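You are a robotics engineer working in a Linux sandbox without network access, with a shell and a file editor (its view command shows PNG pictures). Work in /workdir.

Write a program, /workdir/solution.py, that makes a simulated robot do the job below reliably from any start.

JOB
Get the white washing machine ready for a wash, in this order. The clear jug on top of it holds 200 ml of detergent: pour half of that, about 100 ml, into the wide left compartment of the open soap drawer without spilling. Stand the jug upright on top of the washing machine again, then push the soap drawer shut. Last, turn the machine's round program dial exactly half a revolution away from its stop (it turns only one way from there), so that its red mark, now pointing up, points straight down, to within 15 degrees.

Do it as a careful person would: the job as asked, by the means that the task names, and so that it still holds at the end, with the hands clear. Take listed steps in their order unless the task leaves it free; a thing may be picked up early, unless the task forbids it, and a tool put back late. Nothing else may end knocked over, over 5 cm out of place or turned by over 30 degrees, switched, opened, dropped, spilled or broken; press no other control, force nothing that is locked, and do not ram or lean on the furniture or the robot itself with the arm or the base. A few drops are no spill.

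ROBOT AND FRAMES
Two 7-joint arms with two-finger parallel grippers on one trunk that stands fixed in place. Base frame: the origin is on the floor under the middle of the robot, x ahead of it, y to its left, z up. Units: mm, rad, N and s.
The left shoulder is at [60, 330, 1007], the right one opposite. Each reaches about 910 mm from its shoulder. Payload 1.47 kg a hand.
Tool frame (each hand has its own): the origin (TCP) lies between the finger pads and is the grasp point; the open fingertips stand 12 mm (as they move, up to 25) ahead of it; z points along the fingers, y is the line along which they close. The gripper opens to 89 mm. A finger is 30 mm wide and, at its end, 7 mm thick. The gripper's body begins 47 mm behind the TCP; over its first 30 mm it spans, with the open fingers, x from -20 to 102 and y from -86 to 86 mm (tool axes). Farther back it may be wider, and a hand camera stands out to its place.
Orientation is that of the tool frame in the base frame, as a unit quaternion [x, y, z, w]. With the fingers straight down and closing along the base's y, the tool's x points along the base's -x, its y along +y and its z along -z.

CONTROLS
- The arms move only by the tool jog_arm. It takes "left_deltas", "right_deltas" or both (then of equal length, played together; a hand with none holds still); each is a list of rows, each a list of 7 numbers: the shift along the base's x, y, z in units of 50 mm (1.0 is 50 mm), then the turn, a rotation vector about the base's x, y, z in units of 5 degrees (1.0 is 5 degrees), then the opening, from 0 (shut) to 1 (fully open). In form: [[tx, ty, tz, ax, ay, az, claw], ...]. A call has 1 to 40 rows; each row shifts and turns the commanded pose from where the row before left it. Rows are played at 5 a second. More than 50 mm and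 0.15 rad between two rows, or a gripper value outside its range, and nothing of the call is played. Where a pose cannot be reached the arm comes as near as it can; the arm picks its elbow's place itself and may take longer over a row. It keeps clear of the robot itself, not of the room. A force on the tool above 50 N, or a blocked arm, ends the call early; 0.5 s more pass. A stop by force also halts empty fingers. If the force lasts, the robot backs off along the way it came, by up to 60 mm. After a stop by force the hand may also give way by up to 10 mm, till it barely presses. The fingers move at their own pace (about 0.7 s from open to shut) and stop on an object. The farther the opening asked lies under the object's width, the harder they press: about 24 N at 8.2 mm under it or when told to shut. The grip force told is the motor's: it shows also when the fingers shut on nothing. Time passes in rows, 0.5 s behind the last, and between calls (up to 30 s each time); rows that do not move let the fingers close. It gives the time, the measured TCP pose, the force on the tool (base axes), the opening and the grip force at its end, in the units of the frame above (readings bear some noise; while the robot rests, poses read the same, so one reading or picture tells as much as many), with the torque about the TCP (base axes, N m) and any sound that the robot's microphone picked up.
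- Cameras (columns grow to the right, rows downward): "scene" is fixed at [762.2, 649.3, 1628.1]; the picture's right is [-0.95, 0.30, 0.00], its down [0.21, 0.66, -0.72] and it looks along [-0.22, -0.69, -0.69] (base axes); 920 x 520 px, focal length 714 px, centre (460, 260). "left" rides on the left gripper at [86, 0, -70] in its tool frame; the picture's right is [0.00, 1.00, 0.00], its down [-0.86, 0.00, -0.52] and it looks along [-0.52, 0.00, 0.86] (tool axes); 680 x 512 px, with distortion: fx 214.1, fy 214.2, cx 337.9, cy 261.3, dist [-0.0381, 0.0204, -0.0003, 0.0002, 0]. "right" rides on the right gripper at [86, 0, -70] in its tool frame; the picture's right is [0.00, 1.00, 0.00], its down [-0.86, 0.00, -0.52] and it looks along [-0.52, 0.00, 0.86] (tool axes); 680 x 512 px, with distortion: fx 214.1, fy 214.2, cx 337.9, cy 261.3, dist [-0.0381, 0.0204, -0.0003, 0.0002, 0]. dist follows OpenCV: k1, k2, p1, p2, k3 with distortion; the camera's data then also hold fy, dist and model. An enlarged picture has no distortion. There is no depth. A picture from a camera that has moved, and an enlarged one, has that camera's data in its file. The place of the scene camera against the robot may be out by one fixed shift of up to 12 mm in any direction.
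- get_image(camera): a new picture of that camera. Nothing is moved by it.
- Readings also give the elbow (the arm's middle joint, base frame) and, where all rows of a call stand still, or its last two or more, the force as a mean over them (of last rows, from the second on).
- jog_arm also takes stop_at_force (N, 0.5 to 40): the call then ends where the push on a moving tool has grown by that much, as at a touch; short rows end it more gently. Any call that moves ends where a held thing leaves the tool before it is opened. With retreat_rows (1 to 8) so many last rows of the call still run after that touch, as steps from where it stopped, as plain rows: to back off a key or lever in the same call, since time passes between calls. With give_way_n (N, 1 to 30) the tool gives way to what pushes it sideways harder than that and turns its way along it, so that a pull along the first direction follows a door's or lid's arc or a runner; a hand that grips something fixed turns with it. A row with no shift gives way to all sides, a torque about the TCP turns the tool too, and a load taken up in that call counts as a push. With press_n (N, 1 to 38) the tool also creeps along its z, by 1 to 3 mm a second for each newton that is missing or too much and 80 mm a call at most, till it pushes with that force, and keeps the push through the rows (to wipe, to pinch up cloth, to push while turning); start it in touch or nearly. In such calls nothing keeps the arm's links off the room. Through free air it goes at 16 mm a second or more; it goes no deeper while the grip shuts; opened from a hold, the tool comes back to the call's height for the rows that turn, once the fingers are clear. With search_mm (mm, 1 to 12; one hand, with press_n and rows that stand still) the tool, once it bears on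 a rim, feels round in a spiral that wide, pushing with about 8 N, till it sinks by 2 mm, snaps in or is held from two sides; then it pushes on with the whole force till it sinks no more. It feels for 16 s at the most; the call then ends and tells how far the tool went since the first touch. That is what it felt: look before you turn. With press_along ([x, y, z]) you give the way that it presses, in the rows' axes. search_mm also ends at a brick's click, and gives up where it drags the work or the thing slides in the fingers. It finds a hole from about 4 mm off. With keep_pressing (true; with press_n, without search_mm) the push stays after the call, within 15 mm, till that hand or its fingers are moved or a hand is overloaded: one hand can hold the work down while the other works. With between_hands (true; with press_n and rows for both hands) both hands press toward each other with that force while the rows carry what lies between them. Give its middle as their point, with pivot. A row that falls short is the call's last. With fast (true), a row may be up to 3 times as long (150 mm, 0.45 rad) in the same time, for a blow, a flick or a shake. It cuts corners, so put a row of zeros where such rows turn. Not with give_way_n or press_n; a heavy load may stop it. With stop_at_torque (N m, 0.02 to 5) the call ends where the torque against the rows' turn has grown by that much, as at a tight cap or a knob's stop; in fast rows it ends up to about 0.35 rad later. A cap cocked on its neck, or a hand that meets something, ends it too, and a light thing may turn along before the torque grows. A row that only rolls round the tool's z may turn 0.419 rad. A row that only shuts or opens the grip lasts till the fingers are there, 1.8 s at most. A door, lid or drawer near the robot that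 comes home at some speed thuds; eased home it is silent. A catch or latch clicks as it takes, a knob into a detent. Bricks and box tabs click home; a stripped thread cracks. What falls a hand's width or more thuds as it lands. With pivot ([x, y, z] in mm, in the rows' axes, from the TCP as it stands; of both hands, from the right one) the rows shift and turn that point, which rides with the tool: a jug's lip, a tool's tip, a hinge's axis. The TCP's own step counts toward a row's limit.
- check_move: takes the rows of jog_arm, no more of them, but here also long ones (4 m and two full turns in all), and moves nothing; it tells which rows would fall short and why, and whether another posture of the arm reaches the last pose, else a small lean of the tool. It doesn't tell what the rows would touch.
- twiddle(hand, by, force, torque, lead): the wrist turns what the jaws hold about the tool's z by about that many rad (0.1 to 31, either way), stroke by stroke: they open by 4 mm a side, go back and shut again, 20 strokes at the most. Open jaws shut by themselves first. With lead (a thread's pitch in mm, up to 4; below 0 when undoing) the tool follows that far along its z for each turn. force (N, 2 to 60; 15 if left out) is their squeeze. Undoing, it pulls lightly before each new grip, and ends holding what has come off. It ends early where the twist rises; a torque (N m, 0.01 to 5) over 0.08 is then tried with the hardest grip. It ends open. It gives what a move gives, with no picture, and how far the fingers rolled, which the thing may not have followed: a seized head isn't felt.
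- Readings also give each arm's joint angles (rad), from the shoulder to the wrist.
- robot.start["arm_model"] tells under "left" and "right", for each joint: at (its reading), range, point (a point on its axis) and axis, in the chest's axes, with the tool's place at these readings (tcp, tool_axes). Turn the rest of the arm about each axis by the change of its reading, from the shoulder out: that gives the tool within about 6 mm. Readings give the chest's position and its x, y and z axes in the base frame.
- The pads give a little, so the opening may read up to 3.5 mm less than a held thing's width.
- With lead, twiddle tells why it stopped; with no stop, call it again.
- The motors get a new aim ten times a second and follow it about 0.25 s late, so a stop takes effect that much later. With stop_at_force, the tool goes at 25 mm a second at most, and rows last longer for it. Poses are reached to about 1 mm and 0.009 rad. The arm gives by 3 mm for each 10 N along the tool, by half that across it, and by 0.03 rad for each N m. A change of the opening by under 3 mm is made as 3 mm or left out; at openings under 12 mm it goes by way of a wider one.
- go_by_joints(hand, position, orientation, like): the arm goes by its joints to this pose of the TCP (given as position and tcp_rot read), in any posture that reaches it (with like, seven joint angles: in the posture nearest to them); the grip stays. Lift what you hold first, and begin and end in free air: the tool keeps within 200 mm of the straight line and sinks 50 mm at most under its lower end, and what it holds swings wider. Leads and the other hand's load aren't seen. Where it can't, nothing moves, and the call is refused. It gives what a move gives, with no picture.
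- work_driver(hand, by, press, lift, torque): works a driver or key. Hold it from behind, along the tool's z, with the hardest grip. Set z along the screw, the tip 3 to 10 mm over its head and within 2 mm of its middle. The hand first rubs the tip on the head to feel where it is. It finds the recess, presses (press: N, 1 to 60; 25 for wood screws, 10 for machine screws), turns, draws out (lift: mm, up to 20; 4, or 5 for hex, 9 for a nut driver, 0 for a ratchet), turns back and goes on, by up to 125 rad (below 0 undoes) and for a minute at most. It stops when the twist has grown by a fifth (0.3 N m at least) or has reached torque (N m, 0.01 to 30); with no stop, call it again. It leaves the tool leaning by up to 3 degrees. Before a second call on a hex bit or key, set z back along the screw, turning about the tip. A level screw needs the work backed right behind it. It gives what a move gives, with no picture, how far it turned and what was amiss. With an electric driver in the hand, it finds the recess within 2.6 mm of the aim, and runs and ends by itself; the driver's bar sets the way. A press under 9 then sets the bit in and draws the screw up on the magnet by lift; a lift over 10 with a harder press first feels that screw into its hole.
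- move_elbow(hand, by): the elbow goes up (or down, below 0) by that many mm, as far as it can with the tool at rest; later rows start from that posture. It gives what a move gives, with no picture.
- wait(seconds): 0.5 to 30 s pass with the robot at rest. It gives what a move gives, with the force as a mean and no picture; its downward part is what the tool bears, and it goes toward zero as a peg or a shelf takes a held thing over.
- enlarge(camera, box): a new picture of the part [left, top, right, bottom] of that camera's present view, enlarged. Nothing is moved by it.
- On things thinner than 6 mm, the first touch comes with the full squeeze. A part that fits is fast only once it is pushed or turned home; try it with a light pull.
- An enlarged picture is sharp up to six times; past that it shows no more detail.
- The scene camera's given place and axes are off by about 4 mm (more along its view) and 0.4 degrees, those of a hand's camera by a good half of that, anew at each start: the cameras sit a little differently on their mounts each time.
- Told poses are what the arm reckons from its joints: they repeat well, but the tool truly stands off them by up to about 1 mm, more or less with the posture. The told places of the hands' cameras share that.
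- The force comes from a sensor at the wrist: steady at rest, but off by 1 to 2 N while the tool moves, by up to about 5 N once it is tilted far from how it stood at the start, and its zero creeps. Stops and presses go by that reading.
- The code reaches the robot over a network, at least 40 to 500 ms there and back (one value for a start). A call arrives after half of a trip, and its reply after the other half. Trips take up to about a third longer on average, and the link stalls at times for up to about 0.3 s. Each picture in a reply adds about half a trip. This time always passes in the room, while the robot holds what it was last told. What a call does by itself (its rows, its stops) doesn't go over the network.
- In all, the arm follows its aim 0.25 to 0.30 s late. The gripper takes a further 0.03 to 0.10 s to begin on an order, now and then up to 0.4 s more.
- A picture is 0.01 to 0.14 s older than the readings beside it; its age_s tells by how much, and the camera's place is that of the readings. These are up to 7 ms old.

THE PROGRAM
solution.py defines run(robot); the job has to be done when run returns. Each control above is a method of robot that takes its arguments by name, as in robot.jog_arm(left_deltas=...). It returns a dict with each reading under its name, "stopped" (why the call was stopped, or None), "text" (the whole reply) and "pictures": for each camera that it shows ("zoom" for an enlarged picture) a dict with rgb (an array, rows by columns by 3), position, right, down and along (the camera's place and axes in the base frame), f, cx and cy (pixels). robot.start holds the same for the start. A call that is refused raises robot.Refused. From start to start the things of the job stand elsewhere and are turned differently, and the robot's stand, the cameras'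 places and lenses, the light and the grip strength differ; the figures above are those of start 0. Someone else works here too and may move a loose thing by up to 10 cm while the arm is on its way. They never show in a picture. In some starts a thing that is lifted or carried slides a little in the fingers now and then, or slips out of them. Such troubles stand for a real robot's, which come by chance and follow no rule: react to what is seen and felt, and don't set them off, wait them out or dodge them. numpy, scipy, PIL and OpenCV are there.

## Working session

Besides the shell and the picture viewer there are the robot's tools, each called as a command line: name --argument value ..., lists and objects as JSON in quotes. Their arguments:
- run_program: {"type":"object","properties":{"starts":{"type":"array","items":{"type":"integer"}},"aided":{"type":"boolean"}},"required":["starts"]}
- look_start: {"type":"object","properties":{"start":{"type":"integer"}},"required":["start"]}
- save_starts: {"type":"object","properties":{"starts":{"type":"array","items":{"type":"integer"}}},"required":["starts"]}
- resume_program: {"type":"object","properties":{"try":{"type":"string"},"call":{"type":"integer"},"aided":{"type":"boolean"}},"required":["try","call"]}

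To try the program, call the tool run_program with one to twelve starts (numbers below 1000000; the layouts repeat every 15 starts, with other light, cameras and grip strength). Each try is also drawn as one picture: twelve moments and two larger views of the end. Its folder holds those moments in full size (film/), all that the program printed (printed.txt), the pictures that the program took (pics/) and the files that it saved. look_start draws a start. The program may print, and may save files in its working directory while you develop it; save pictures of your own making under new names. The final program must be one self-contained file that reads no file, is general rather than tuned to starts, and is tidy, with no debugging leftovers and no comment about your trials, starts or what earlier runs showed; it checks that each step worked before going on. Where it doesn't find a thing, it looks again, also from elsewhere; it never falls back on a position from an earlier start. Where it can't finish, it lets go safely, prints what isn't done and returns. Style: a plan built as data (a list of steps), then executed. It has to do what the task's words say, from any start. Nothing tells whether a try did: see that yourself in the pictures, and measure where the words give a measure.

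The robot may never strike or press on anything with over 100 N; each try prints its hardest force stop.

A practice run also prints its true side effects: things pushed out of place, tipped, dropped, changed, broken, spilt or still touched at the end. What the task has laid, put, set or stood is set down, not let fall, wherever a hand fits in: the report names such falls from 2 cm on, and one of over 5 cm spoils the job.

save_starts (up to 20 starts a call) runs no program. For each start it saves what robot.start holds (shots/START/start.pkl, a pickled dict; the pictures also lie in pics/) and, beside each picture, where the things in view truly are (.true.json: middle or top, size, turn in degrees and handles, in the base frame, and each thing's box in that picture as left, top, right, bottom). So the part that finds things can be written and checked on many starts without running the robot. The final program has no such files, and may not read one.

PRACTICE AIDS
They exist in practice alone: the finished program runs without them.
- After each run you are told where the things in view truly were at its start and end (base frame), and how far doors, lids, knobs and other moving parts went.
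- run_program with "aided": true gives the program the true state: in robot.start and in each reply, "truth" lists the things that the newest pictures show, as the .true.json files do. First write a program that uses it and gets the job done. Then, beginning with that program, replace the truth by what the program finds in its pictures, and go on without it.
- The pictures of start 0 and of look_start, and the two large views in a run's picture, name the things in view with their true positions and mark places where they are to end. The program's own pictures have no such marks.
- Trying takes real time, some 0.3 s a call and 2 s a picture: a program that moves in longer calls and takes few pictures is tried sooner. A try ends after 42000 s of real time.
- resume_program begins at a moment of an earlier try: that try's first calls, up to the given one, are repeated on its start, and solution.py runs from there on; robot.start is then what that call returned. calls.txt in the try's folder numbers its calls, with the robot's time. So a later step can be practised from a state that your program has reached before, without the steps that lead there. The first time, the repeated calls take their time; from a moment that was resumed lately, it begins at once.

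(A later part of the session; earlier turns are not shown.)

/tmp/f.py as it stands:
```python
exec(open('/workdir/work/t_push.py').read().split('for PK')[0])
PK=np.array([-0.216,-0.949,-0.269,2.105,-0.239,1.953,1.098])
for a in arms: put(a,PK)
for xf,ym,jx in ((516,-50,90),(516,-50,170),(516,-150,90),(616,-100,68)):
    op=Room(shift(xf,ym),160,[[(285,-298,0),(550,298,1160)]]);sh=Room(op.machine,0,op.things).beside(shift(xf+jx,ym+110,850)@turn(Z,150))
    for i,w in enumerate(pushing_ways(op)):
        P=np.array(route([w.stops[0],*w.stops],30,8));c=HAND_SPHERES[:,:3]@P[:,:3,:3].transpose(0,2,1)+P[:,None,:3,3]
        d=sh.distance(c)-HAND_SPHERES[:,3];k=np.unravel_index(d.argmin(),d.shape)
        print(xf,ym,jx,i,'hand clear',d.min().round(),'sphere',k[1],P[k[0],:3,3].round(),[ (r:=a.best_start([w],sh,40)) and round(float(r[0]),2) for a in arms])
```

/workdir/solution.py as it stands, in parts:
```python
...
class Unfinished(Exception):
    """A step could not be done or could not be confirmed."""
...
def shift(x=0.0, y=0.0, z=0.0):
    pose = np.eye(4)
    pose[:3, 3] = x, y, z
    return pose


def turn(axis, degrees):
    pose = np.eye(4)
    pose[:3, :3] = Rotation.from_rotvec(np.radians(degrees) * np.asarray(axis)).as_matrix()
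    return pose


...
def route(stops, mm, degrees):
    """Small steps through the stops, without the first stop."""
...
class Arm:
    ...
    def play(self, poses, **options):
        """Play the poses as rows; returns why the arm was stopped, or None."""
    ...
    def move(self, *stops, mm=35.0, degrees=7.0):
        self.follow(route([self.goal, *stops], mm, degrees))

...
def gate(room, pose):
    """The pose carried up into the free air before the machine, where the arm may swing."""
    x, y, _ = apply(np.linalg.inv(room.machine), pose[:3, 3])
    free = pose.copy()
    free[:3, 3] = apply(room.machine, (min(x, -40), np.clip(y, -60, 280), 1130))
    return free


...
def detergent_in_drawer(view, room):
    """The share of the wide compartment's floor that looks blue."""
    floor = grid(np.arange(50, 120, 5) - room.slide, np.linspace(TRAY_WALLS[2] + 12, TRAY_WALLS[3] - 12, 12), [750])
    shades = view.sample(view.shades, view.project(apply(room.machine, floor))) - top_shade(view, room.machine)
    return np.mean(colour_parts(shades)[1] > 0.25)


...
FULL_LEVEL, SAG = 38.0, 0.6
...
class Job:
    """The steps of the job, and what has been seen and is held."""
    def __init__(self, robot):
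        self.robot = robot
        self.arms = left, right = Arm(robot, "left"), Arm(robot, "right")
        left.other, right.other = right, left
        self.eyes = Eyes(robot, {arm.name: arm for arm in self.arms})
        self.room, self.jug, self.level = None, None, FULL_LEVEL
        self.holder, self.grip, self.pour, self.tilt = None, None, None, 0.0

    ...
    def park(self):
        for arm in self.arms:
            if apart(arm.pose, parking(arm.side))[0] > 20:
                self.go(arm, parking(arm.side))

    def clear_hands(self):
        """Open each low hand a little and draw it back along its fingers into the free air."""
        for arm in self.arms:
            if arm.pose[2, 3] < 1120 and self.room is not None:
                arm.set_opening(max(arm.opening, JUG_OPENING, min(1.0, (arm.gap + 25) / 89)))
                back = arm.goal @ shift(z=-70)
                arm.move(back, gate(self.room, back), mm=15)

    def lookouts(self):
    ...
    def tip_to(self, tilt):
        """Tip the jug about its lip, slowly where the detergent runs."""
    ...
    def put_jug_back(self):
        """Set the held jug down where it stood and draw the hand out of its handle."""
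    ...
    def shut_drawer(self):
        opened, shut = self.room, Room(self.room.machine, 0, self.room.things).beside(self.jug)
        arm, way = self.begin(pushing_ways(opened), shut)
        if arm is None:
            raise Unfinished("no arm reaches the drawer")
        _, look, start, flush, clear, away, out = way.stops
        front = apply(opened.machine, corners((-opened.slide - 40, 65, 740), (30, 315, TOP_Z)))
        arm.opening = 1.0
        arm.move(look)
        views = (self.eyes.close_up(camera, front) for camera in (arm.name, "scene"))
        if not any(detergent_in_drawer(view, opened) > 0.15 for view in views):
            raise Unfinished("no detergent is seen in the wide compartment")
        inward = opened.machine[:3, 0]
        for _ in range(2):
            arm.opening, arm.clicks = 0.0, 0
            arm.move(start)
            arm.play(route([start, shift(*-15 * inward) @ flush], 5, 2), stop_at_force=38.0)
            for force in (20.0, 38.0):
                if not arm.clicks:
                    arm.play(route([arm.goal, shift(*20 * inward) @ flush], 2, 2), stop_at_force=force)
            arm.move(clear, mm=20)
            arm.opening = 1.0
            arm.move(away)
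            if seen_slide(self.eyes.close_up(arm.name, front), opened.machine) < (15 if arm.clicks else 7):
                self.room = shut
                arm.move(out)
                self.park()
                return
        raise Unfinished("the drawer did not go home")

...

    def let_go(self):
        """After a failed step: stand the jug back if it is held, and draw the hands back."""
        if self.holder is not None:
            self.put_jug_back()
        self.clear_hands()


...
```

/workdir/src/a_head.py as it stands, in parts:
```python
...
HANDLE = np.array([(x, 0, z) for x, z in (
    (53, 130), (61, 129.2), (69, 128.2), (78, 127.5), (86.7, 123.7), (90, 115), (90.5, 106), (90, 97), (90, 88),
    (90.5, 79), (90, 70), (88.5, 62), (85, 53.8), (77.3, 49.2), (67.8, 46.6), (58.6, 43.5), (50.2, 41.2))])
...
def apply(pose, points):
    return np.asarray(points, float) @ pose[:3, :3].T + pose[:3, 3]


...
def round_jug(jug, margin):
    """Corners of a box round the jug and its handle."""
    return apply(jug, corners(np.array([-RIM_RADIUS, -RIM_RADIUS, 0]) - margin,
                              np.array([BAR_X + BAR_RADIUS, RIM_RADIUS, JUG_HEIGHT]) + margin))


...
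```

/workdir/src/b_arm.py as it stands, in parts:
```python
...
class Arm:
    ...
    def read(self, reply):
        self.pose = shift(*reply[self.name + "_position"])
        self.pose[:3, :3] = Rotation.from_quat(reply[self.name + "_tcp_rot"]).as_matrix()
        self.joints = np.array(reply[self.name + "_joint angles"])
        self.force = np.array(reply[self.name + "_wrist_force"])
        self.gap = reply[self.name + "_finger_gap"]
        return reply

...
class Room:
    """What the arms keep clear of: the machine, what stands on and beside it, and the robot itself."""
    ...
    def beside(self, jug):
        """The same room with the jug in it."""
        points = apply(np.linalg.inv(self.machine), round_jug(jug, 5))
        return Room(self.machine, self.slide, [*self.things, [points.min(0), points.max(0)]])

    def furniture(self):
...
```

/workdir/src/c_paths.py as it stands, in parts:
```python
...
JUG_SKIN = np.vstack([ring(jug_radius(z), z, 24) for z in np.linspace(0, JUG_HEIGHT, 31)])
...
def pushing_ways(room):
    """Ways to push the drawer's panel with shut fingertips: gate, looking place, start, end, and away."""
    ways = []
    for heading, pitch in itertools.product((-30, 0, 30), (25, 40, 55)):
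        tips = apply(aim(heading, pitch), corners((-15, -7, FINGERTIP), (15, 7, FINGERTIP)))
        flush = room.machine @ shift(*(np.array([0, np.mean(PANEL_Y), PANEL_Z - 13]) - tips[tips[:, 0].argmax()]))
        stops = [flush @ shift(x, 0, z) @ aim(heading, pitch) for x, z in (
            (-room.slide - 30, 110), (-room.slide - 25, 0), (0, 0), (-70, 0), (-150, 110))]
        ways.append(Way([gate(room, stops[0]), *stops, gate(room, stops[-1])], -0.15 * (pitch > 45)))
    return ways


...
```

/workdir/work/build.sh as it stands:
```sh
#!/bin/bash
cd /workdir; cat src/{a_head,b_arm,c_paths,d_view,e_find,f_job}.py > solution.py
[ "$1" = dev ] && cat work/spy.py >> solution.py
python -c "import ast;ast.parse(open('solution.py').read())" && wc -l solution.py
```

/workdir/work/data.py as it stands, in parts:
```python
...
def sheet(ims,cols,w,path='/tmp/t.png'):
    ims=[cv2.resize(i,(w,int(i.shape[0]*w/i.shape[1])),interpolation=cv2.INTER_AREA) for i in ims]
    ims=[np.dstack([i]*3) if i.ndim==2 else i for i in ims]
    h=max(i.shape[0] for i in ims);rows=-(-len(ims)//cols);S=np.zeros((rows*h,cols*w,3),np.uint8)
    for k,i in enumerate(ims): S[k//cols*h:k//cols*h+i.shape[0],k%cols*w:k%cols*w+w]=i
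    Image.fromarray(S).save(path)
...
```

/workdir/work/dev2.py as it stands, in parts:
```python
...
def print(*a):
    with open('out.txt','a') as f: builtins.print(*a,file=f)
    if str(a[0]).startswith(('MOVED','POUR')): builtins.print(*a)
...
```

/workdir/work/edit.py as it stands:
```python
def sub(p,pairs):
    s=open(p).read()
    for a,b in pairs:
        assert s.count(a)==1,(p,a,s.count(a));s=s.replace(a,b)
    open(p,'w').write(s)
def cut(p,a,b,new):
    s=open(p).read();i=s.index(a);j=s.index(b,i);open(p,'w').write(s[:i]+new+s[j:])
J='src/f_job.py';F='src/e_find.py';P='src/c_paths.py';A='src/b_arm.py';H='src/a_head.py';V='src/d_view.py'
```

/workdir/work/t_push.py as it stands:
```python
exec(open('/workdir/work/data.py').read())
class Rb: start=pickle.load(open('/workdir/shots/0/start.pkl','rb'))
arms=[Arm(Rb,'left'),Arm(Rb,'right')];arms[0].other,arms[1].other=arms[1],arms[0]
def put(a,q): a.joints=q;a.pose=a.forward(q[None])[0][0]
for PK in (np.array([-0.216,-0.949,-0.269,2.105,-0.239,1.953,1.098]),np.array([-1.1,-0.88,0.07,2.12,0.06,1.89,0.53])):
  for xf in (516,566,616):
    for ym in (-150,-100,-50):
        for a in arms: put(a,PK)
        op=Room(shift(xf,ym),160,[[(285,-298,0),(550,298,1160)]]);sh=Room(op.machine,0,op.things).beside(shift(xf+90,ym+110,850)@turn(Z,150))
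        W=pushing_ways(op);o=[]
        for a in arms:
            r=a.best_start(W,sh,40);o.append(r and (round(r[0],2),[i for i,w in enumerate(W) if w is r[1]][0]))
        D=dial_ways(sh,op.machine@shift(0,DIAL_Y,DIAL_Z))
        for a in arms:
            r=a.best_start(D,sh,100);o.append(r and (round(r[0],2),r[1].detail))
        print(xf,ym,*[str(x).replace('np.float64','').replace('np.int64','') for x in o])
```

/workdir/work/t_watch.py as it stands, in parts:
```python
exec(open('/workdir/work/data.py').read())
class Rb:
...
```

```bash
cd /workdir; cat > /tmp/e.py <<'E'
exec(open('/workdir/work/edit.py').read())
sub(A,[('''        points = apply(np.linalg.inv(self.machine), round_jug(jug, 5))
        return Room(self.machine, self.slide, [*self.things, [points.min(0), points.max(0)]])
''','''        parts = (apply(np.linalg.inv(self.machine) @ jug, points) for points in (JUG_SKIN, HANDLE))
        return Room(self.machine, self.slide, [*self.things, *([part.min(0) - 8, part.max(0) + 8] for part in parts)])
''')])
sub(P,[("(25, 40, 55))","(10, 25, 40, 55))"),("-0.15 * (pitch > 45)","-0.15 * (pitch in (10, 55))")])
E
python /tmp/e.py; sed -i 's/(516,-50,170),//' /tmp/f.py; OMP_NUM_THREADS=1 python /tmp/f.py > /tmp/p.txt & OMP_NUM_THREADS=1 python work/t_push.py; wait; cat /tmp/p.txt
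```

```text
516 -150 ((0.63), 9) ((0.59), 5) ((0.61), ((0), 0)) ((0.59), ((-15), -105))
516 -100 ((0.5), 9) ((0.7), 5) ((0.61), ((0), 0)) ((0.61), ((-15), -105))
516 -50 ((0.42), 10) ((0.54), 9) ((0.61), ((0), 0)) ((0.61), ((-15), -105))
566 -150 ((0.7), 9) ((0.73), 2) ((0.86), ((0), 0)) ((0.62), ((-15), -105))
566 -100 ((0.58), 5) ((0.81), 5) ((0.78), ((0), 0)) ((0.74), ((-15), -105))
566 -50 ((0.46), 9) ((0.73), 9) ((0.77), ((0), 0)) ((0.8), ((-15), -105))
616 -150 ((0.76), 9) ((0.85), 1) ((0.86), ((0), 0)) ((0.6), ((-15), -105))
616 -100 ((0.65), 9) ((0.88), 5) ((0.83), ((0), 0)) ((0.73), ((-15), -105))
616 -50 ((0.54), 9) ((0.89), 5) ((0.76), ((0), 0)) ((0.82), ((-15), -105))
516 -150 ((0.44), 5) ((0.39), 10) None ((0.56), ((-15), -105))
516 -100 ((0.45), 6) ((0.37), 10) ((0.59), ((0), 0)) ((0.59), ((-15), -105))
516 -50 ((0.39), 10) ((0.05), 11) ((0.59), ((0), 0)) ((0.59), ((-15), -105))
566 -150 ((0.6), 5) ((0.44), 6) ((0.84), ((0), 0)) ((0.59), ((-15), -105))
566 -100 ((0.54), 9) ((0.57), 9) ((0.76), ((0), 0)) ((0.71), ((-15), -105))
566 -50 ((0.43), 9) ((0.7), 9) ((0.75), ((0), 0)) ((0.78), ((-15), -105))
616 -150 ((0.69), 2) ((0.79), 5) ((0.84), ((0), 0)) ((0.61), ((0), -70))
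616 -100 ((0.61), 9) ((0.49), 9) ((0.81), ((0), 0)) ((0.71), ((0), -45))
616 -50 ((0.5), 9) ((0.66), 9) ((0.75), ((0), 0)) ((0.79), ((-15), -105))
516 -50 90 0 hand clear 27.0 sphere 9 [304. 147. 795.] [None, None]
516 -50 90 1 hand clear 31.0 sphere 6 [488. 148. 803.] [None, None]
516 -50 90 2 hand clear 21.0 sphere 7 [488. 148. 810.] [None, None]
516 -50 90 3 hand clear -7.0 sphere 7 [490. 147. 817.] [None, None]
516 -50 90 4 hand clear 17.0 sphere 9 [304. 133. 795.] [None, None]
516 -50 90 5 hand clear 39.0 sphere 7 [487. 133. 803.] [0.01, None]
516 -50 90 6 hand clear 12.0 sphere 7 [488. 133. 810.] [0.33, 0.15]
516 -50 90 7 hand clear -8.0 sphere 7 [490. 133. 817.] [None, None]
516 -50 90 8 hand clear 27.0 sphere 9 [304. 133. 795.] [0.07, 0.33]
516 -50 90 9 hand clear 31.0 sphere 5 [488. 132. 803.] [0.49, 0.75]
516 -50 90 10 hand clear 10.0 sphere 7 [488. 132. 810.] [0.42, 0.4]
516 -50 90 11 hand clear 6.0 sphere 7 [490. 133. 817.] [0.08, 0.05]
516 -150 90 0 hand clear 27.0 sphere 9 [304.  47. 795.] [None, None]
516 -150 90 1 hand clear 31.0 sphere 6 [488.  48. 803.] [None, None]
516 -150 90 2 hand clear 21.0 sphere 7 [488.  48. 810.] [0.33, 0.25]
516 -150 90 3 hand clear -7.0 sphere 7 [490.  47. 817.] [None, None]
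516 -150 90 4 hand clear 17.0 sphere 9 [304.  33. 795.] [0.4, 0.41]
516 -150 90 5 hand clear 39.0 sphere 7 [487.  33. 803.] [0.64, 0.83]
516 -150 90 6 hand clear 12.0 sphere 7 [488.  33. 810.] [0.47, 0.47]
516 -150 90 7 hand clear -8.0 sphere 7 [490.  33. 817.] [None, None]
516 -150 90 8 hand clear 27.0 sphere 9 [304.  33. 795.] [0.23, None]
516 -150 90 9 hand clear 31.0 sphere 5 [488.  32. 803.] [0.76, 0.59]
516 -150 90 10 hand clear 10.0 sphere 7 [488.  32. 810.] [0.42, 0.4]
516 -150 90 11 hand clear 6.0 sphere 7 [490.  33. 817.] [0.07, 0.05]
616 -100 68 0 hand clear 30.0 sphere 6 [589.  97. 795.] [None, None]
616 -100 68 1 hand clear 31.0 sphere 6 [588.  98. 803.] [None, None]
616 -100 68 2 hand clear 10.0 sphere 7 [588.  98. 810.] [0.39, 0.38]
616 -100 68 3 hand clear -9.0 sphere 7 [590.  97. 817.] [None, None]
616 -100 68 4 hand clear 42.0 sphere 7 [589.  83. 795.] [None, 0.53]
616 -100 68 5 hand clear 18.0 sphere 7 [587.  83. 803.] [0.55, 0.66]
616 -100 68 6 hand clear -5.0 sphere 7 [588.  83. 810.] [None, None]
616 -100 68 7 hand clear -11.0 sphere 7 [590.  83. 817.] [None, None]
616 -100 68 8 hand clear 30.0 sphere 5 [589.  83. 795.] [0.5, None]
616 -100 68 9 hand clear 9.0 sphere 7 [588.  82. 803.] [0.38, 0.36]
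616 -100 68 10 hand clear -7.0 sphere 7 [588.  82. 810.] [None, None]
616 -100 68 11 hand clear 1.0 sphere 5 [590.  83. 817.] [None, None]
```

```bash
cd /workdir; work/build.sh dev
```

```text
1425 solution.py
```

run_program --starts '[34,35,42,29,33,37]'

```text
start 34: the program ran to its end; ended at 316 s after 125 calls; force stops 0; side effects: none; picture: runs/025_start34/film.png
truly, at the start (base frame, mm): water jug middle [626.0, -30.0, 925.0], turned 42.0 degrees; washing machine soap drawer middle [437.0, 36.0, 770.0], slid to 160.0 (shut 0.0, open 200.0); washing machine top top [795.0, -150.0, 850.0], turned -90.0 degrees; washing machine program dial middle [506.0, -145.0, 776.0], turned to 0.0 degrees (shut 0.0, open 315.0); towel warmer button middle [682.0, 300.0, 868.0], slid to -0.0 (shut 0.0, open 3.0)
truly, at the end (base frame, mm): water jug middle [626.0, -30.0, 925.0], turned 42.0 degrees; washing machine soap drawer middle [597.0, 36.0, 770.0], slid to -0.0 (shut 0.0, open 200.0); washing machine top top [795.0, -150.0, 850.0], turned -90.0 degrees; washing machine program dial middle [506.0, -145.0, 776.0], turned to 179.7 degrees (shut 0.0, open 315.0)
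truly, parts that move: washing machine soap drawer slides from 0 (shut) to 200 (open) mm: 160 at the start, -0 to 160 on the way, -0 at the end; washing machine program dial turns from 0 (shut) to 315 (open) degrees: 0 at the start, 0 to 179.7 on the way, 179.7 at the end; towel warmer button slides from 0 (shut) to 3 (open) mm: -0 at the start, -0 to -0 on the way, -0 at the end; small spray bottle trigger turns from 0 (shut) to 20 (open) degrees: -0 at the start, -0 to -0 on the way, -0 at the end; towel warmer lid turns from 0 (shut) to 95 (open) degrees: -0 at the start, -0 to -0 on the way, -0 at the end; washing machine power button slides from 0 (shut) to 2 (open) mm: -0 at the start, -0 to -0 on the way, -0 at the end; washing machine start button slides from 0 (shut) to 2 (open) mm: -0 at the start, -0 to -0 on the way, -0 at the end; washing machine door turns from 0 (shut) to 130 (open) degrees: 0 at the start, 0 to 0 on the way, 0 at the end
About 99 ml of 201 ml were poured.
The washing machine is ready.

start 35: the program ran to its end; ended at 217 s after 109 calls; force stops 0; side effects: none; picture: runs/025_start35/film.png
truly, at the start (base frame, mm): water jug middle [645.0, -111.0, 925.0], turned 148.0 degrees; washing machine soap drawer middle [487.0, 35.0, 770.0], slid to 160.0 (shut 0.0, open 200.0); washing machine top top [845.0, -150.0, 850.0], turned -90.0 degrees; washing machine program dial middle [556.0, -145.0, 776.0], turned to 0.0 degrees (shut 0.0, open 315.0); washing machine power button middle [564.0, -300.0, 760.0], slid to -0.0 (shut 0.0, open 2.0)
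truly, at the end (base frame, mm): water jug middle [644.0, -109.0, 925.0], turned 148.0 degrees; washing machine soap drawer middle [647.0, 35.0, 770.0], slid to 0.0 (shut 0.0, open 200.0); washing machine top top [845.0, -150.0, 850.0], turned -90.0 degrees; washing machine program dial middle [556.0, -145.0, 776.0], turned to 179.6 degrees (shut 0.0, open 315.0)
truly, parts that move: washing machine soap drawer slides from 0 (shut) to 200 (open) mm: 160 at the start, -0 to 160 on the way, 0 at the end; washing machine program dial turns from 0 (shut) to 315 (open) degrees: 0 at the start, 0 to 179.6 on the way, 179.6 at the end; washing machine power button slides from 0 (shut) to 2 (open) mm: -0 at the start, -0 to -0 on the way, -0 at the end; small spray bottle trigger turns from 0 (shut) to 20 (open) degrees: -0 at the start, -0 to -0 on the way, -0 at the end; washing machine start button slides from 0 (shut) to 2 (open) mm: -0 at the start, -0 to -0 on the way, -0 at the end; towel warmer button slides from 0 (shut) to 3 (open) mm: -0 at the start, -0 to -0 on the way, -0 at the end; washing machine door turns from 0 (shut) to 130 (open) degrees: 0 at the start, 0 to 0 on the way, 0 at the end
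About 104 ml of 202 ml were poured.
The washing machine is ready.

start 42: the program ran to its end; ended at 244 s after 109 calls; force stops 0; side effects: none; picture: runs/025_start42/film.png
truly, at the start (base frame, mm): water jug middle [762.0, 48.0, 925.0], turned -72.0 degrees; washing machine soap drawer middle [487.0, 85.0, 770.0], slid to 160.0 (shut 0.0, open 200.0); washing machine top top [845.0, -100.0, 850.0], turned -90.0 degrees; washing machine program dial middle [556.0, -95.0, 776.0], turned to 0.0 degrees (shut 0.0, open 315.0); washing machine power button middle [564.0, -250.0, 760.0], slid to -0.0 (shut 0.0, open 2.0)
truly, at the end (base frame, mm): water jug middle [763.0, 46.0, 925.0], turned -73.0 degrees; washing machine soap drawer middle [647.0, 85.0, 770.0], slid to -0.0 (shut 0.0, open 200.0); washing machine top top [845.0, -100.0, 850.0], turned -90.0 degrees; washing machine program dial middle [556.0, -95.0, 776.0], turned to 180.0 degrees (shut 0.0, open 315.0)
truly, parts that move: washing machine soap drawer slides from 0 (shut) to 200 (open) mm: 160 at the start, -0 to 160 on the way, -0 at the end; washing machine program dial turns from 0 (shut) to 315 (open) degrees: 0 at the start, 0 to 180 on the way, 180 at the end; washing machine power button slides from 0 (shut) to 2 (open) mm: -0 at the start, -0 to -0 on the way, -0 at the end; small spray bottle trigger turns from 0 (shut) to 20 (open) degrees: -0 at the start, -0 to -0 on the way, -0 at the end; washing machine start button slides from 0 (shut) to 2 (open) mm: -0 at the start, -0 to -0 on the way, -0 at the end; towel warmer button slides from 0 (shut) to 3 (open) mm: -0 at the start, -0 to -0 on the way, -0 at the end; washing machine door turns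 from 0 (shut) to 130 (open) degrees: 0 at the start, 0 to 0 on the way, 0 at the end
About 93 ml of 201 ml were poured.
The washing machine is ready.

start 29: the program ran to its end; ended at 299 s after 129 calls; force stops 0; side effects: none; picture: runs/025_start29/film.png
truly, at the start (base frame, mm): water jug middle [673.0, 104.0, 925.0], turned 129.0 degrees; washing machine soap drawer middle [437.0, 135.0, 770.0], slid to 160.0 (shut 0.0, open 200.0); washing machine top top [795.0, -50.0, 850.0], turned -90.0 degrees; washing machine program dial middle [506.0, -45.0, 776.0], turned to 0.0 degrees (shut 0.0, open 315.0); washing machine power button middle [514.0, -200.0, 760.0], slid to -0.0 (shut 0.0, open 2.0)
truly, at the end (base frame, mm): water jug middle [673.0, 104.0, 925.0], turned 129.0 degrees; washing machine soap drawer middle [597.0, 135.0, 770.0], slid to -0.0 (shut 0.0, open 200.0); washing machine top top [795.0, -50.0, 850.0], turned -90.0 degrees; washing machine program dial middle [506.0, -45.0, 776.0], turned to 180.1 degrees (shut 0.0, open 315.0)
truly, parts that move: washing machine soap drawer slides from 0 (shut) to 200 (open) mm: 160 at the start, -0 to 160 on the way, -0 at the end; washing machine program dial turns from 0 (shut) to 315 (open) degrees: 0 at the start, 0 to 180.1 on the way, 180.1 at the end; washing machine power button slides from 0 (shut) to 2 (open) mm: -0 at the start, -0 to -0 on the way, -0 at the end; small spray bottle trigger turns from 0 (shut) to 20 (open) degrees: -0 at the start, -0 to -0 on the way, -0 at the end; towel warmer button slides from 0 (shut) to 3 (open) mm: -0 at the start, -0 to -0 on the way, -0 at the end; towel warmer lid turns from 0 (shut) to 95 (open) degrees: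 -0 at the start, -0 to -0 on the way, -0 at the end; washing machine start button slides from 0 (shut) to 2 (open) mm: -0 at the start, -0 to -0 on the way, -0 at the end; washing machine door turns from 0 (shut) to 130 (open) degrees: 0 at the start, 0 to 0 on the way, 0 at the end
About 107 ml of 200 ml were poured.
The washing machine is ready.

start 33: the program ran to its end; ended at 434 s after 168 calls; force stops 0; side effects: none; picture: runs/025_start33/film.png
truly, at the start (base frame, mm): water jug middle [708.0, -63.0, 925.0], turned 4.0 degrees; washing machine soap drawer middle [537.0, 85.0, 770.0], slid to 160.0 (shut 0.0, open 200.0); washing machine top top [895.0, -100.0, 850.0], turned -90.0 degrees; washing machine program dial middle [606.0, -95.0, 776.0], turned to 0.0 degrees (shut 0.0, open 315.0); washing machine power button middle [614.0, -250.0, 760.0], slid to -0.0 (shut 0.0, open 2.0)
truly, at the end (base frame, mm): water jug middle [701.0, -44.0, 925.0], turned 93.0 degrees; washing machine soap drawer middle [697.0, 85.0, 770.0], slid to -0.0 (shut 0.0, open 200.0); washing machine top top [895.0, -100.0, 850.0], turned -90.0 degrees; washing machine program dial middle [606.0, -95.0, 776.0], turned to 179.4 degrees (shut 0.0, open 315.0)
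truly, parts that move: washing machine soap drawer slides from 0 (shut) to 200 (open) mm: 160 at the start, -0 to 160 on the way, -0 at the end; washing machine program dial turns from 0 (shut) to 315 (open) degrees: 0 at the start, 0 to 179.4 on the way, 179.4 at the end; washing machine power button slides from 0 (shut) to 2 (open) mm: -0 at the start, -0 to -0 on the way, -0 at the end; small spray bottle trigger turns from 0 (shut) to 20 (open) degrees: -0 at the start, -0 to -0 on the way, -0 at the end; washing machine start button slides from 0 (shut) to 2 (open) mm: -0 at the start, -0 to -0 on the way, -0 at the end; towel warmer button slides from 0 (shut) to 3 (open) mm: -0 at the start, -0 to -0 on the way, -0 at the end; towel warmer lid turns from 0 (shut) to 95 (open) degrees: -0 at the start, -0 to -0 on the way, -0 at the end; washing machine door turns from 0 (shut) to 130 (open) degrees: 0 at the start, 0 to 0 on the way, 0 at the end
About 99 ml of 200 ml were poured.
The washing machine is ready.

start 37: the program ran to its end; ended at 351 s after 147 calls; force stops 0; side effects: none; picture: runs/025_start37/film.png
truly, at the start (base frame, mm): water jug middle [637.0, 29.0, 925.0], turned 139.0 degrees; washing machine soap drawer middle [487.0, 85.0, 770.0], slid to 160.0 (shut 0.0, open 200.0); washing machine top top [845.0, -100.0, 850.0], turned -90.0 degrees; washing machine program dial middle [556.0, -95.0, 776.0], turned to 0.0 degrees (shut 0.0, open 315.0); towel warmer button middle [732.0, 350.0, 868.0], slid to -0.0 (shut 0.0, open 3.0); washing machine power button middle [564.0, -250.0, 760.0], slid to -0.0 (shut 0.0, open 2.0)
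truly, at the end (base frame, mm): water jug middle [636.0, 27.0, 925.0], turned 138.0 degrees; washing machine soap drawer middle [647.0, 85.0, 770.0], slid to 0.0 (shut 0.0, open 200.0); washing machine top top [845.0, -100.0, 850.0], turned -90.0 degrees; washing machine program dial middle [556.0, -95.0, 776.0], turned to 179.5 degrees (shut 0.0, open 315.0)
truly, parts that move: washing machine soap drawer slides from 0 (shut) to 200 (open) mm: 160 at the start, -0 to 160 on the way, 0 at the end; washing machine program dial turns from 0 (shut) to 315 (open) degrees: 0 at the start, 0 to 179.5 on the way, 179.5 at the end; towel warmer button slides from 0 (shut) to 3 (open) mm: -0 at the start, -0 to -0 on the way, -0 at the end; washing machine power button slides from 0 (shut) to 2 (open) mm: -0 at the start, -0 to -0 on the way, -0 at the end; small spray bottle trigger turns from 0 (shut) to 20 (open) degrees: -0 at the start, -0 to -0 on the way, -0 at the end; washing machine start button slides from 0 (shut) to 2 (open) mm: -0 at the start, -0 to -0 on the way, -0 at the end; washing machine door turns from 0 (shut) to 130 (open) degrees: 0 at the start, 0 to 0 on the way, 0 at the end
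About 98 ml of 200 ml were poured.
The washing machine is ready.
```

```bash
cd /workdir; python work/rep.py 025; grep -h "tilt \[" runs/025_start35/out.txt runs/025_start29/out.txt | cut -c1-150; grep -h refit_jug runs/025_*/out.txt | sed 's/.*, //' | tr '\n' ' '
```

```text
29: 203q57 200q66 =199 h1.0q42 h67.9q34 TIP78.34 127q61 121q65 =120 h1.8q41 h69.6q31 h5.5q45 slid h68.2q35 TIP79.70 92q64 93q57 =93 h0.7q45 h0.8q48 down5.61 blue1.00 slide-1.00 dq1.05 m-0.65 dq0.74 m83.97 dq1.05 m-179.35 t299.3
33: down1.1 turned 211q43 201q70 200q68 =199 h0.5q40 h68.9q36 TIP78.33 123q48 117q73 112q67 =111 h0.6q38 h68.7q38 TIP78.96 109q43 103q72 101q68 =101 h1.0q39 h0.5q42 down2.26 blue1.00 slide3.00 dq0.98 m0.50 dq0.94 m86.90 dq0.95 m179.38 t433.4
34: 211q76 201q67 =200 h0.5q44 h68.5q36 TIP78.27 124q76 119q66 =119 h1.0q45 h68.0q37 TIP79.44 101q79 101q66 =101 h0.7q47 h0.4q43 down2.22 blue1.00 slide2.00 dq0.79 m-0.50 dq0.85 m86.66 dq0.86 m179.79 t316.0
35: 203q62 202q78 =201 h1.6q45 h68.7q32 TIP78.19 100q66 98q77 =97 h1.3q40 h0.7q47 down1.95 blue0.93 slide-4.00 dq1.03 m-0.04 dq0.94 m87.49 dq1.01 m179.55 t216.6
37: 151q43 200q65 200q68 =199 h2.4q42 slid h68.8q34 TIP78.36 9q38 117q66 118q68 =117 h3.4q44 slid h68.4q37 TIP79.49 102q54 101q66 =101 h0.3q45 h0.4q48 down3.71 blue0.86 slide1.00 dq1.07 m-0.50 dq0.96 m86.99 dq0.99 m179.35 t350.5
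42: 209q73 201q78 =200 h1.8q42 h68.9q37 TIP78.27 110q74 107q77 =107 h2.4q41 h3.8q51 slid down5.19 blue0.99 slide-1.00 dq1.02 m-0.43 dq1.00 m86.68 dq0.76 m-179.92 t243.7
      tilt ['carry', 'tip_to'] 67.86 [-0.12  0.58  0.56  2.18 -1.59 -0.99  1.67] 65.5
      tilt ['carry', 'tip_to'] 77.95 [-0.09  0.67  0.53  2.04 -1.69 -1.03  1.93] 72.5
      tilt ['carry', 'drain'] 78.28 [-0.04  0.58  0.5   2.01 -1.74 -0.95  2.09] 74.1
      tilt ['carry', 'drain'] 78.47 [-0.09  0.66  0.52  2.04 -1.68 -1.03  1.93] 79.3
      tilt ['carry', 'tip_to'] 11.67 [-0.13  0.06  0.64  2.58 -1.11 -1.03  0.65] 91.5
      tilt ['carry', 'tip_to'] 0.28 [-0.11  0.09  0.64  2.61 -1.02 -1.04  0.37] 93.1
      tilt ['carry', 'tip_to'] 67.98 [-1.37 -0.68  2.06  1.86 -0.18  1.99  1.09] 68.2
      tilt ['carry', 'tip_to'] 78.33 [-1.52 -0.75  2.14  1.75 -0.2   2.05  0.89] 75.2
      tilt ['carry', 'drain'] 78.34 [-1.49 -0.63  2.11  1.83 -0.2   1.97  0.9 ] 77.0
      tilt ['carry', 'drain'] 78.41 [-1.52 -0.75  2.14  1.75 -0.2   2.05  0.89] 82.4
      tilt ['carry', 'tip_to'] 11.88 [-0.47 -0.54  1.4   2.13 -0.32  1.88  1.98] 94.6
      tilt ['carry', 'tip_to'] 0.04 [-0.44 -0.63  1.38  2.18 -0.33  1.78  2.11] 96.4
      tilt ['carry', 'tip_to'] 67.89 [-1.38 -0.67  2.08  1.86 -0.19  2.    1.11] 121.7
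      tilt ['carry', 'tip_to'] 0.06 [-0.42 -0.57  1.39  2.18 -0.36  1.8   2.16] 131.5
      tilt ['carry', 'tip_to'] 68.01 [-1.3  -0.6   2.06  1.93 -0.25  1.93  1.12] 141.3
      tilt ['carry', 'tip_to'] 79.77 [-1.46 -0.7   2.13  1.8  -0.25  1.98  0.87] 149.0
      tilt ['carry', 'drain'] 79.74 [-1.41 -0.55  2.09  1.9  -0.26  1.9   0.89] 150.7
      tilt ['carry', 'drain'] 79.78 [-1.45 -0.69  2.13  1.81 -0.25  1.98  0.87] 155.9
      tilt ['carry', 'tip_to'] 14.0 [-0.42 -0.44  1.44  2.15 -0.42  1.91  2.02] 168.1
      tilt ['carry', 'tip_to'] 0.27 [-0.41 -0.53  1.44  2.2  -0.44  1.82  2.19] 169.9
0.61)  0.57)  0.60)  0.55)  0.52)  0.59)  0.52)  0.54)  0.55)  0.62)  0.60)  0.60)  0.59)  0.45)  0.59)  0.56)  0.57)  0.67)  0.62)  0.64)  0.65)  0.55)  0.55)  0.54)  0.52)  
```

```bash
cd /workdir; ls runs/025_start29/film | head -20; cat > /tmp/g.py <<'E'
exec(open('/workdir/work/data.py').read())
ims=[]
for r in sorted(glob.glob('runs/02[235]_*')):
    f=sorted(glob.glob(r+'/film/*'));f=[x for x in f if os.path.basename(x)[0].isdigit()] or f
    a,b=[np.array(Image.open(x).convert('RGB')) for x in (f[0],f[11])]
    g=np.dstack([a.mean(2),b.mean(2),b.mean(2)]).astype(np.uint8);h,w=g.shape[:2]
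    g=np.ascontiguousarray(g);cv2.putText(g,r[5:],(5,30),0,1,(255,255,0),2);ims.append(g)
sheet(ims,5,380)
E
python /tmp/g.py
```

```text
00_0s.png
01_20s.png
02_41s.png
03_56s.png
04_81s.png
05_101s.png
06_132s.png
07_159s.png
08_194s.png
09_216s.png
10_260s.png
11_299s.png
```

View /tmp/t.png

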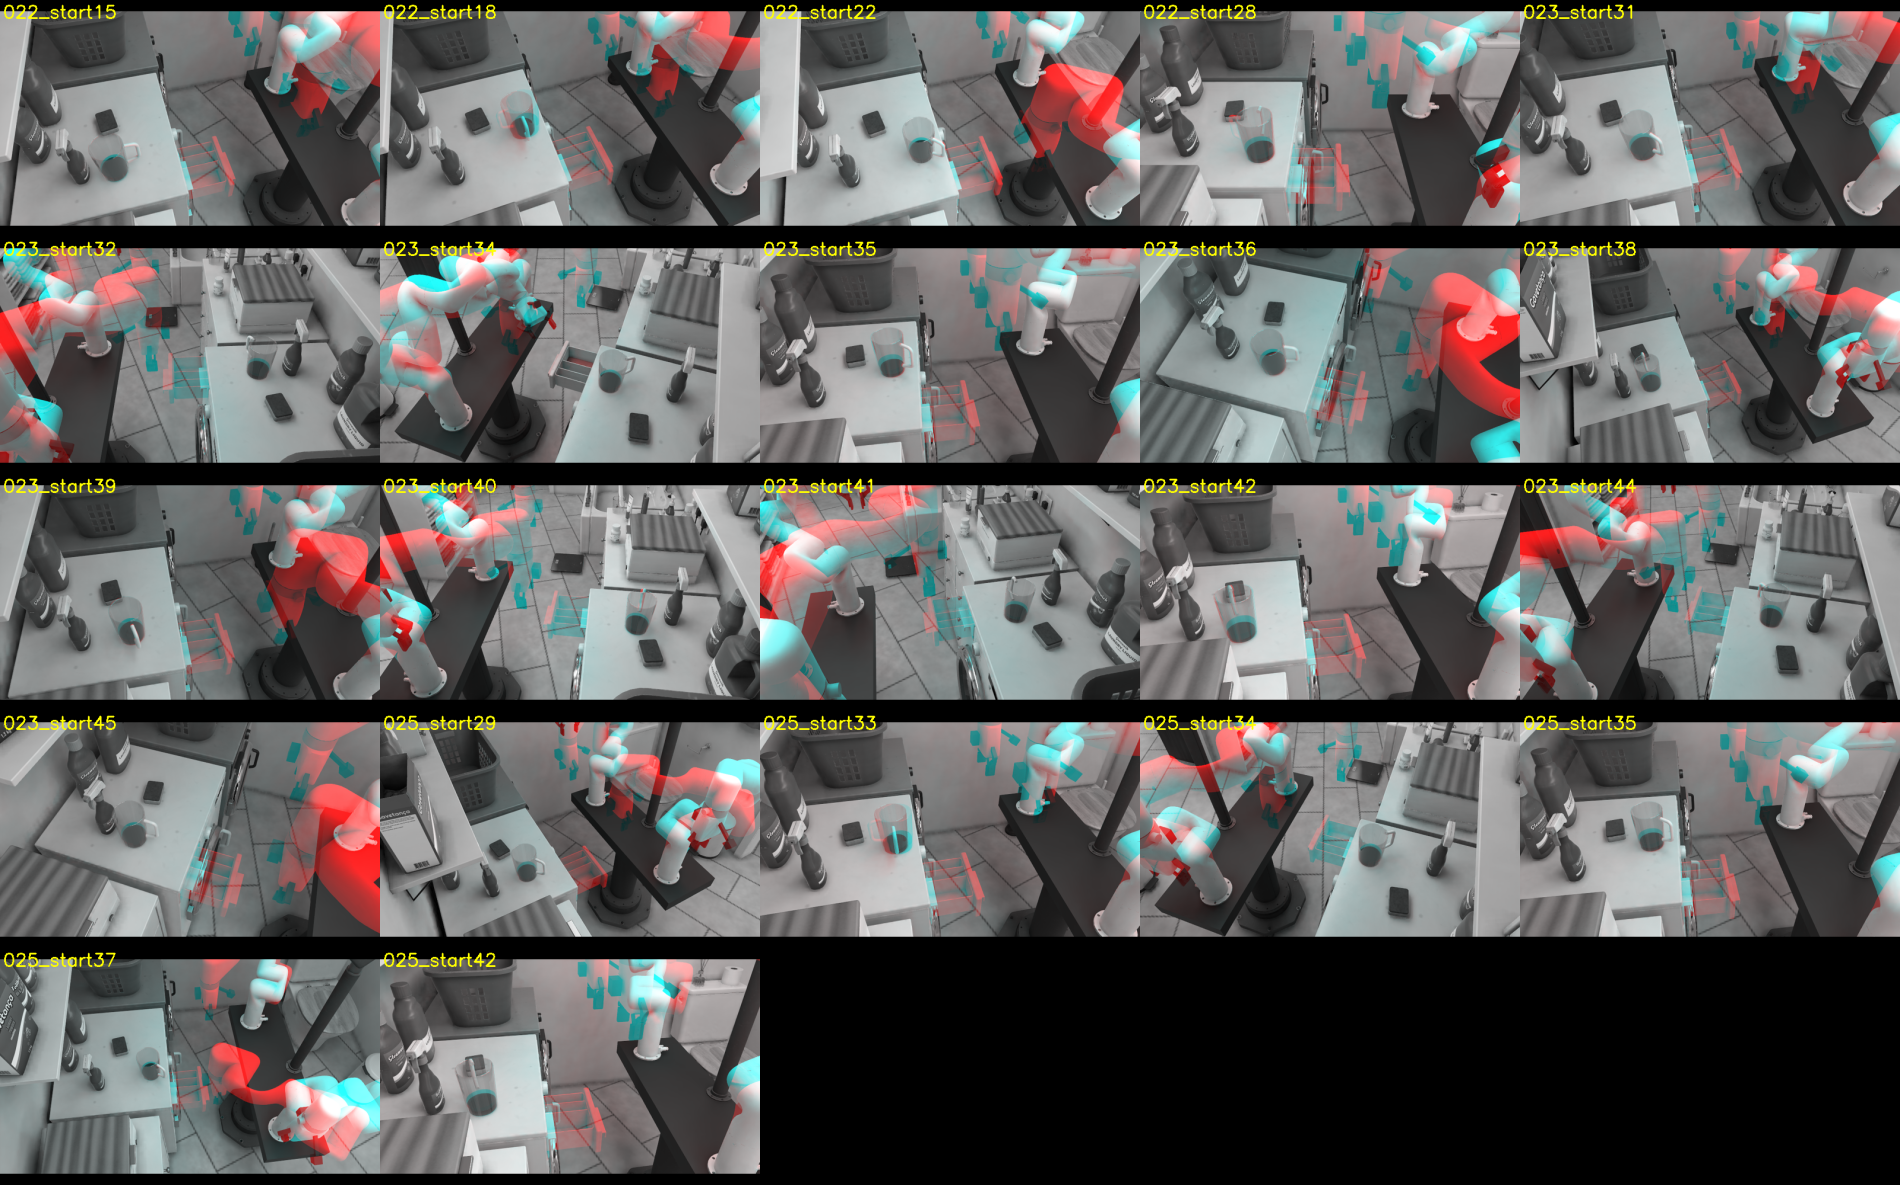

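```bash
cd /workdir; cat > /tmp/e.py <<'E'
exec(open('/workdir/work/edit.py').read())
sub(J,[('''                back = arm.goal @ shift(z=-70)
                arm.move(back, gate(self.room, back), mm=15)
''','''                arm.play(route([arm.goal, arm.goal @ shift(z=-70)], 15, 7))
                arm.goal = arm.pose
                arm.move(gate(self.room, arm.pose), mm=15)
'''),
('''self.room, self.jug, self.level = None, None, FULL_LEVEL''','''self.room, self.jug, self.level, self.dosed = None, None, FULL_LEVEL, False'''),
('''        if not any(detergent_in_drawer(view, opened) > 0.15 for view in views):
''','''        self.dosed = self.dosed or any(detergent_in_drawer(view, opened) > 0.15 for view in views)
        if not self.dosed:
''')])
s=open(J).read();i=s.index("    def let_go(self):")
open(J,'w').write(s[:i]+'''    # Working through the plan

    def let_go(self):
        """After a failed step: stand the jug back if it is held, and draw the hands back."""
        if self.holder is not None:
            self.put_jug_back()
        self.clear_hands()
        self.park()

    def attempt(self, step):
        """Do a step of the plan, letting go after each try that fails; returns whether it is done."""
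        for _ in range(step.tries):
            try:
                step.action(self)
                return True
            except (Unfinished, self.robot.Refused) as trouble:
                print(f"Could not {step.name}: {trouble}.")
            try:
                self.let_go()
            except (Unfinished, self.robot.Refused) as trouble:
                print(f"Could not clear the hands: {trouble}.")
                break
        return False


Step = collections.namedtuple("Step", "name action tries")
PLAN = [
    Step("find the washing machine", Job.find_machine, 1),
    Step("find the jug", Job.find_jug, 1),
    Step("bring the jug over the drawer", Job.take_jug, 2),
    Step("pour half of the detergent into the wide compartment", Job.pour_dose, 1),
    Step("stand the jug on the machine", Job.stand_jug, 1),
    Step("shut the soap drawer", Job.shut_drawer, 2),
    Step("turn the dial half a revolution", Job.turn_dial, 2),
    Step("move the hands clear", Job.park, 1),
]


def run(robot):
    job = Job(robot)
    for index, step in enumerate(PLAN):
        if not job.attempt(step):
            print("Not done: " + "; ".join(later.name for later in PLAN[index:]) + ".")
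            return
    print("The washing machine is ready.")
''')
E
python /tmp/e.py; work/build.sh dev
cat > work/faultA.py <<'E'
# dev: jug believed elsewhere, other lookouts first, failure while the jug is tipped
LOOKOUTS=LOOKOUTS[1:]+LOOKOUTS[:1]
def _moved(job):
    job.jug=shift(55,-60,0)@job.jug@turn(Z,15)
    global LOOKOUTS
    LOOKOUTS=LOOKOUTS[1:]+LOOKOUTS[:1]
def _fail(job):
    job.tip_to(40.0);raise Unfinished('injected')
PLAN[2:4]=[Step('move',_moved,1),PLAN[2],Step('fail',_fail,1)]
E
cat work/faultA.py >> solution.py
```

```text
1440 solution.py
```

run_program --starts '[16,19,30]'

```text
start 16: the program ran to its end; ended at 121 s after 66 calls; force stops 0; side effects: none; picture: runs/026_start16/film.png
truly, at the start (base frame, mm): water jug middle [735.0, 48.0, 925.0], turned 133.0 degrees; washing machine soap drawer middle [537.0, 85.0, 770.0], slid to 160.0 (shut 0.0, open 200.0); washing machine top top [895.0, -100.0, 850.0], turned -90.0 degrees; washing machine program dial middle [606.0, -95.0, 776.0], turned to 0.0 degrees (shut 0.0, open 315.0); washing machine power button middle [614.0, -250.0, 760.0], slid to -0.0 (shut 0.0, open 2.0)
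truly, at the end (base frame, mm): water jug middle [733.0, 50.0, 925.0], turned 134.0 degrees; washing machine soap drawer middle [537.0, 85.0, 770.0], slid to 160.0 (shut 0.0, open 200.0); washing machine top top [895.0, -100.0, 850.0], turned -90.0 degrees; washing machine program dial middle [606.0, -95.0, 776.0], turned to 0.0 degrees (shut 0.0, open 315.0)
truly, parts that move: washing machine soap drawer slides from 0 (shut) to 200 (open) mm: 160 at the start, 160 to 160 on the way, 160 at the end; washing machine program dial turns from 0 (shut) to 315 (open) degrees: 0 at the start, 0 to 0 on the way, 0 at the end; washing machine power button slides from 0 (shut) to 2 (open) mm: -0 at the start, -0 to -0 on the way, -0 at the end; small spray bottle trigger turns from 0 (shut) to 20 (open) degrees: -0 at the start, -0 to -0 on the way, -0 at the end; washing machine start button slides from 0 (shut) to 2 (open) mm: -0 at the start, -0 to -0 on the way, -0 at the end; towel warmer button slides from 0 (shut) to 3 (open) mm: -0 at the start, -0 to -0 on the way, -0 at the end; towel warmer lid turns from 0 (shut) to 95 (open) degrees: -0 at the start, -0 to -0 on the way, -0 at the end
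Could not fail: injected.
Not done: fail; stand the jug on the machine; shut the soap drawer; turn the dial half a revolution; move the hands clear.

start 19: the program ran to its end; ended at 125 s after 69 calls; force stops 0; side effects: none; picture: runs/026_start19/film.png
truly, at the start (base frame, mm): water jug middle [626.0, -30.0, 925.0], turned 42.0 degrees; washing machine soap drawer middle [437.0, 35.0, 770.0], slid to 160.0 (shut 0.0, open 200.0); washing machine top top [795.0, -150.0, 850.0], turned -90.0 degrees; washing machine program dial middle [506.0, -145.0, 776.0], turned to 0.0 degrees (shut 0.0, open 315.0); washing machine power button middle [514.0, -300.0, 760.0], slid to -0.0 (shut 0.0, open 2.0); towel warmer button middle [682.0, 300.0, 868.0], slid to -0.0 (shut 0.0, open 3.0); washing machine start button middle [514.0, -405.0, 760.0], slid to -0.0 (shut 0.0, open 2.0)
truly, at the end (base frame, mm): water jug middle [627.0, -27.0, 925.0], turned 42.0 degrees; washing machine soap drawer middle [437.0, 35.0, 770.0], slid to 160.0 (shut 0.0, open 200.0); washing machine top top [795.0, -150.0, 850.0], turned -90.0 degrees; washing machine program dial middle [506.0, -145.0, 776.0], turned to 0.0 degrees (shut 0.0, open 315.0)
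truly, parts that move: washing machine soap drawer slides from 0 (shut) to 200 (open) mm: 160 at the start, 160 to 160 on the way, 160 at the end; washing machine program dial turns from 0 (shut) to 315 (open) degrees: 0 at the start, 0 to 0 on the way, 0 at the end; washing machine power button slides from 0 (shut) to 2 (open) mm: -0 at the start, -0 to -0 on the way, -0 at the end; towel warmer button slides from 0 (shut) to 3 (open) mm: -0 at the start, -0 to -0 on the way, -0 at the end; washing machine start button slides from 0 (shut) to 2 (open) mm: -0 at the start, -0 to -0 on the way, -0 at the end; small spray bottle trigger turns from 0 (shut) to 20 (open) degrees: -0 at the start, -0 to -0 on the way, -0 at the end; towel warmer lid turns from 0 (shut) to 95 (open) degrees: -0 at the start, -0 to -0 on the way, -0 at the end
Could not fail: injected.
Not done: fail; stand the jug on the machine; shut the soap drawer; turn the dial half a revolution; move the hands clear.

start 30: the program ran to its end; ended at 123 s after 66 calls; force stops 0; side effects: none; picture: runs/026_start30/film.png
truly, at the start (base frame, mm): water jug middle [816.0, 8.0, 925.0], turned -177.0 degrees; washing machine soap drawer middle [537.0, 35.0, 770.0], slid to 160.0 (shut 0.0, open 200.0); washing machine top top [895.0, -150.0, 850.0], turned -90.0 degrees; washing machine program dial middle [606.0, -145.0, 776.0], turned to 0.0 degrees (shut 0.0, open 315.0); washing machine power button middle [614.0, -300.0, 760.0], slid to -0.0 (shut 0.0, open 2.0); washing machine start button middle [614.0, -405.0, 760.0], slid to -0.0 (shut 0.0, open 2.0)
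truly, at the end (base frame, mm): water jug middle [813.0, 7.0, 925.0], turned 180.0 degrees; washing machine soap drawer middle [537.0, 35.0, 770.0], slid to 160.0 (shut 0.0, open 200.0); washing machine top top [895.0, -150.0, 850.0], turned -90.0 degrees; washing machine program dial middle [606.0, -145.0, 776.0], turned to 0.0 degrees (shut 0.0, open 315.0)
truly, parts that move: washing machine soap drawer slides from 0 (shut) to 200 (open) mm: 160 at the start, 160 to 160 on the way, 160 at the end; washing machine program dial turns from 0 (shut) to 315 (open) degrees: 0 at the start, 0 to 0 on the way, 0 at the end; washing machine power button slides from 0 (shut) to 2 (open) mm: -0 at the start, -0 to -0 on the way, -0 at the end; washing machine start button slides from 0 (shut) to 2 (open) mm: -0 at the start, -0 to -0 on the way, -0 at the end; small spray bottle trigger turns from 0 (shut) to 20 (open) degrees: -0 at the start, -0 to -0 on the way, -0 at the end; towel warmer button slides from 0 (shut) to 3 (open) mm: -0 at the start, -0 to -0 on the way, -0 at the end; towel warmer lid turns from 0 (shut) to 95 (open) degrees: -0 at the start, -0 to -0 on the way, -0 at the end
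Could not fail: injected.
Not done: fail; stand the jug on the machine; shut the soap drawer; turn the dial half a revolution; move the hands clear.
```

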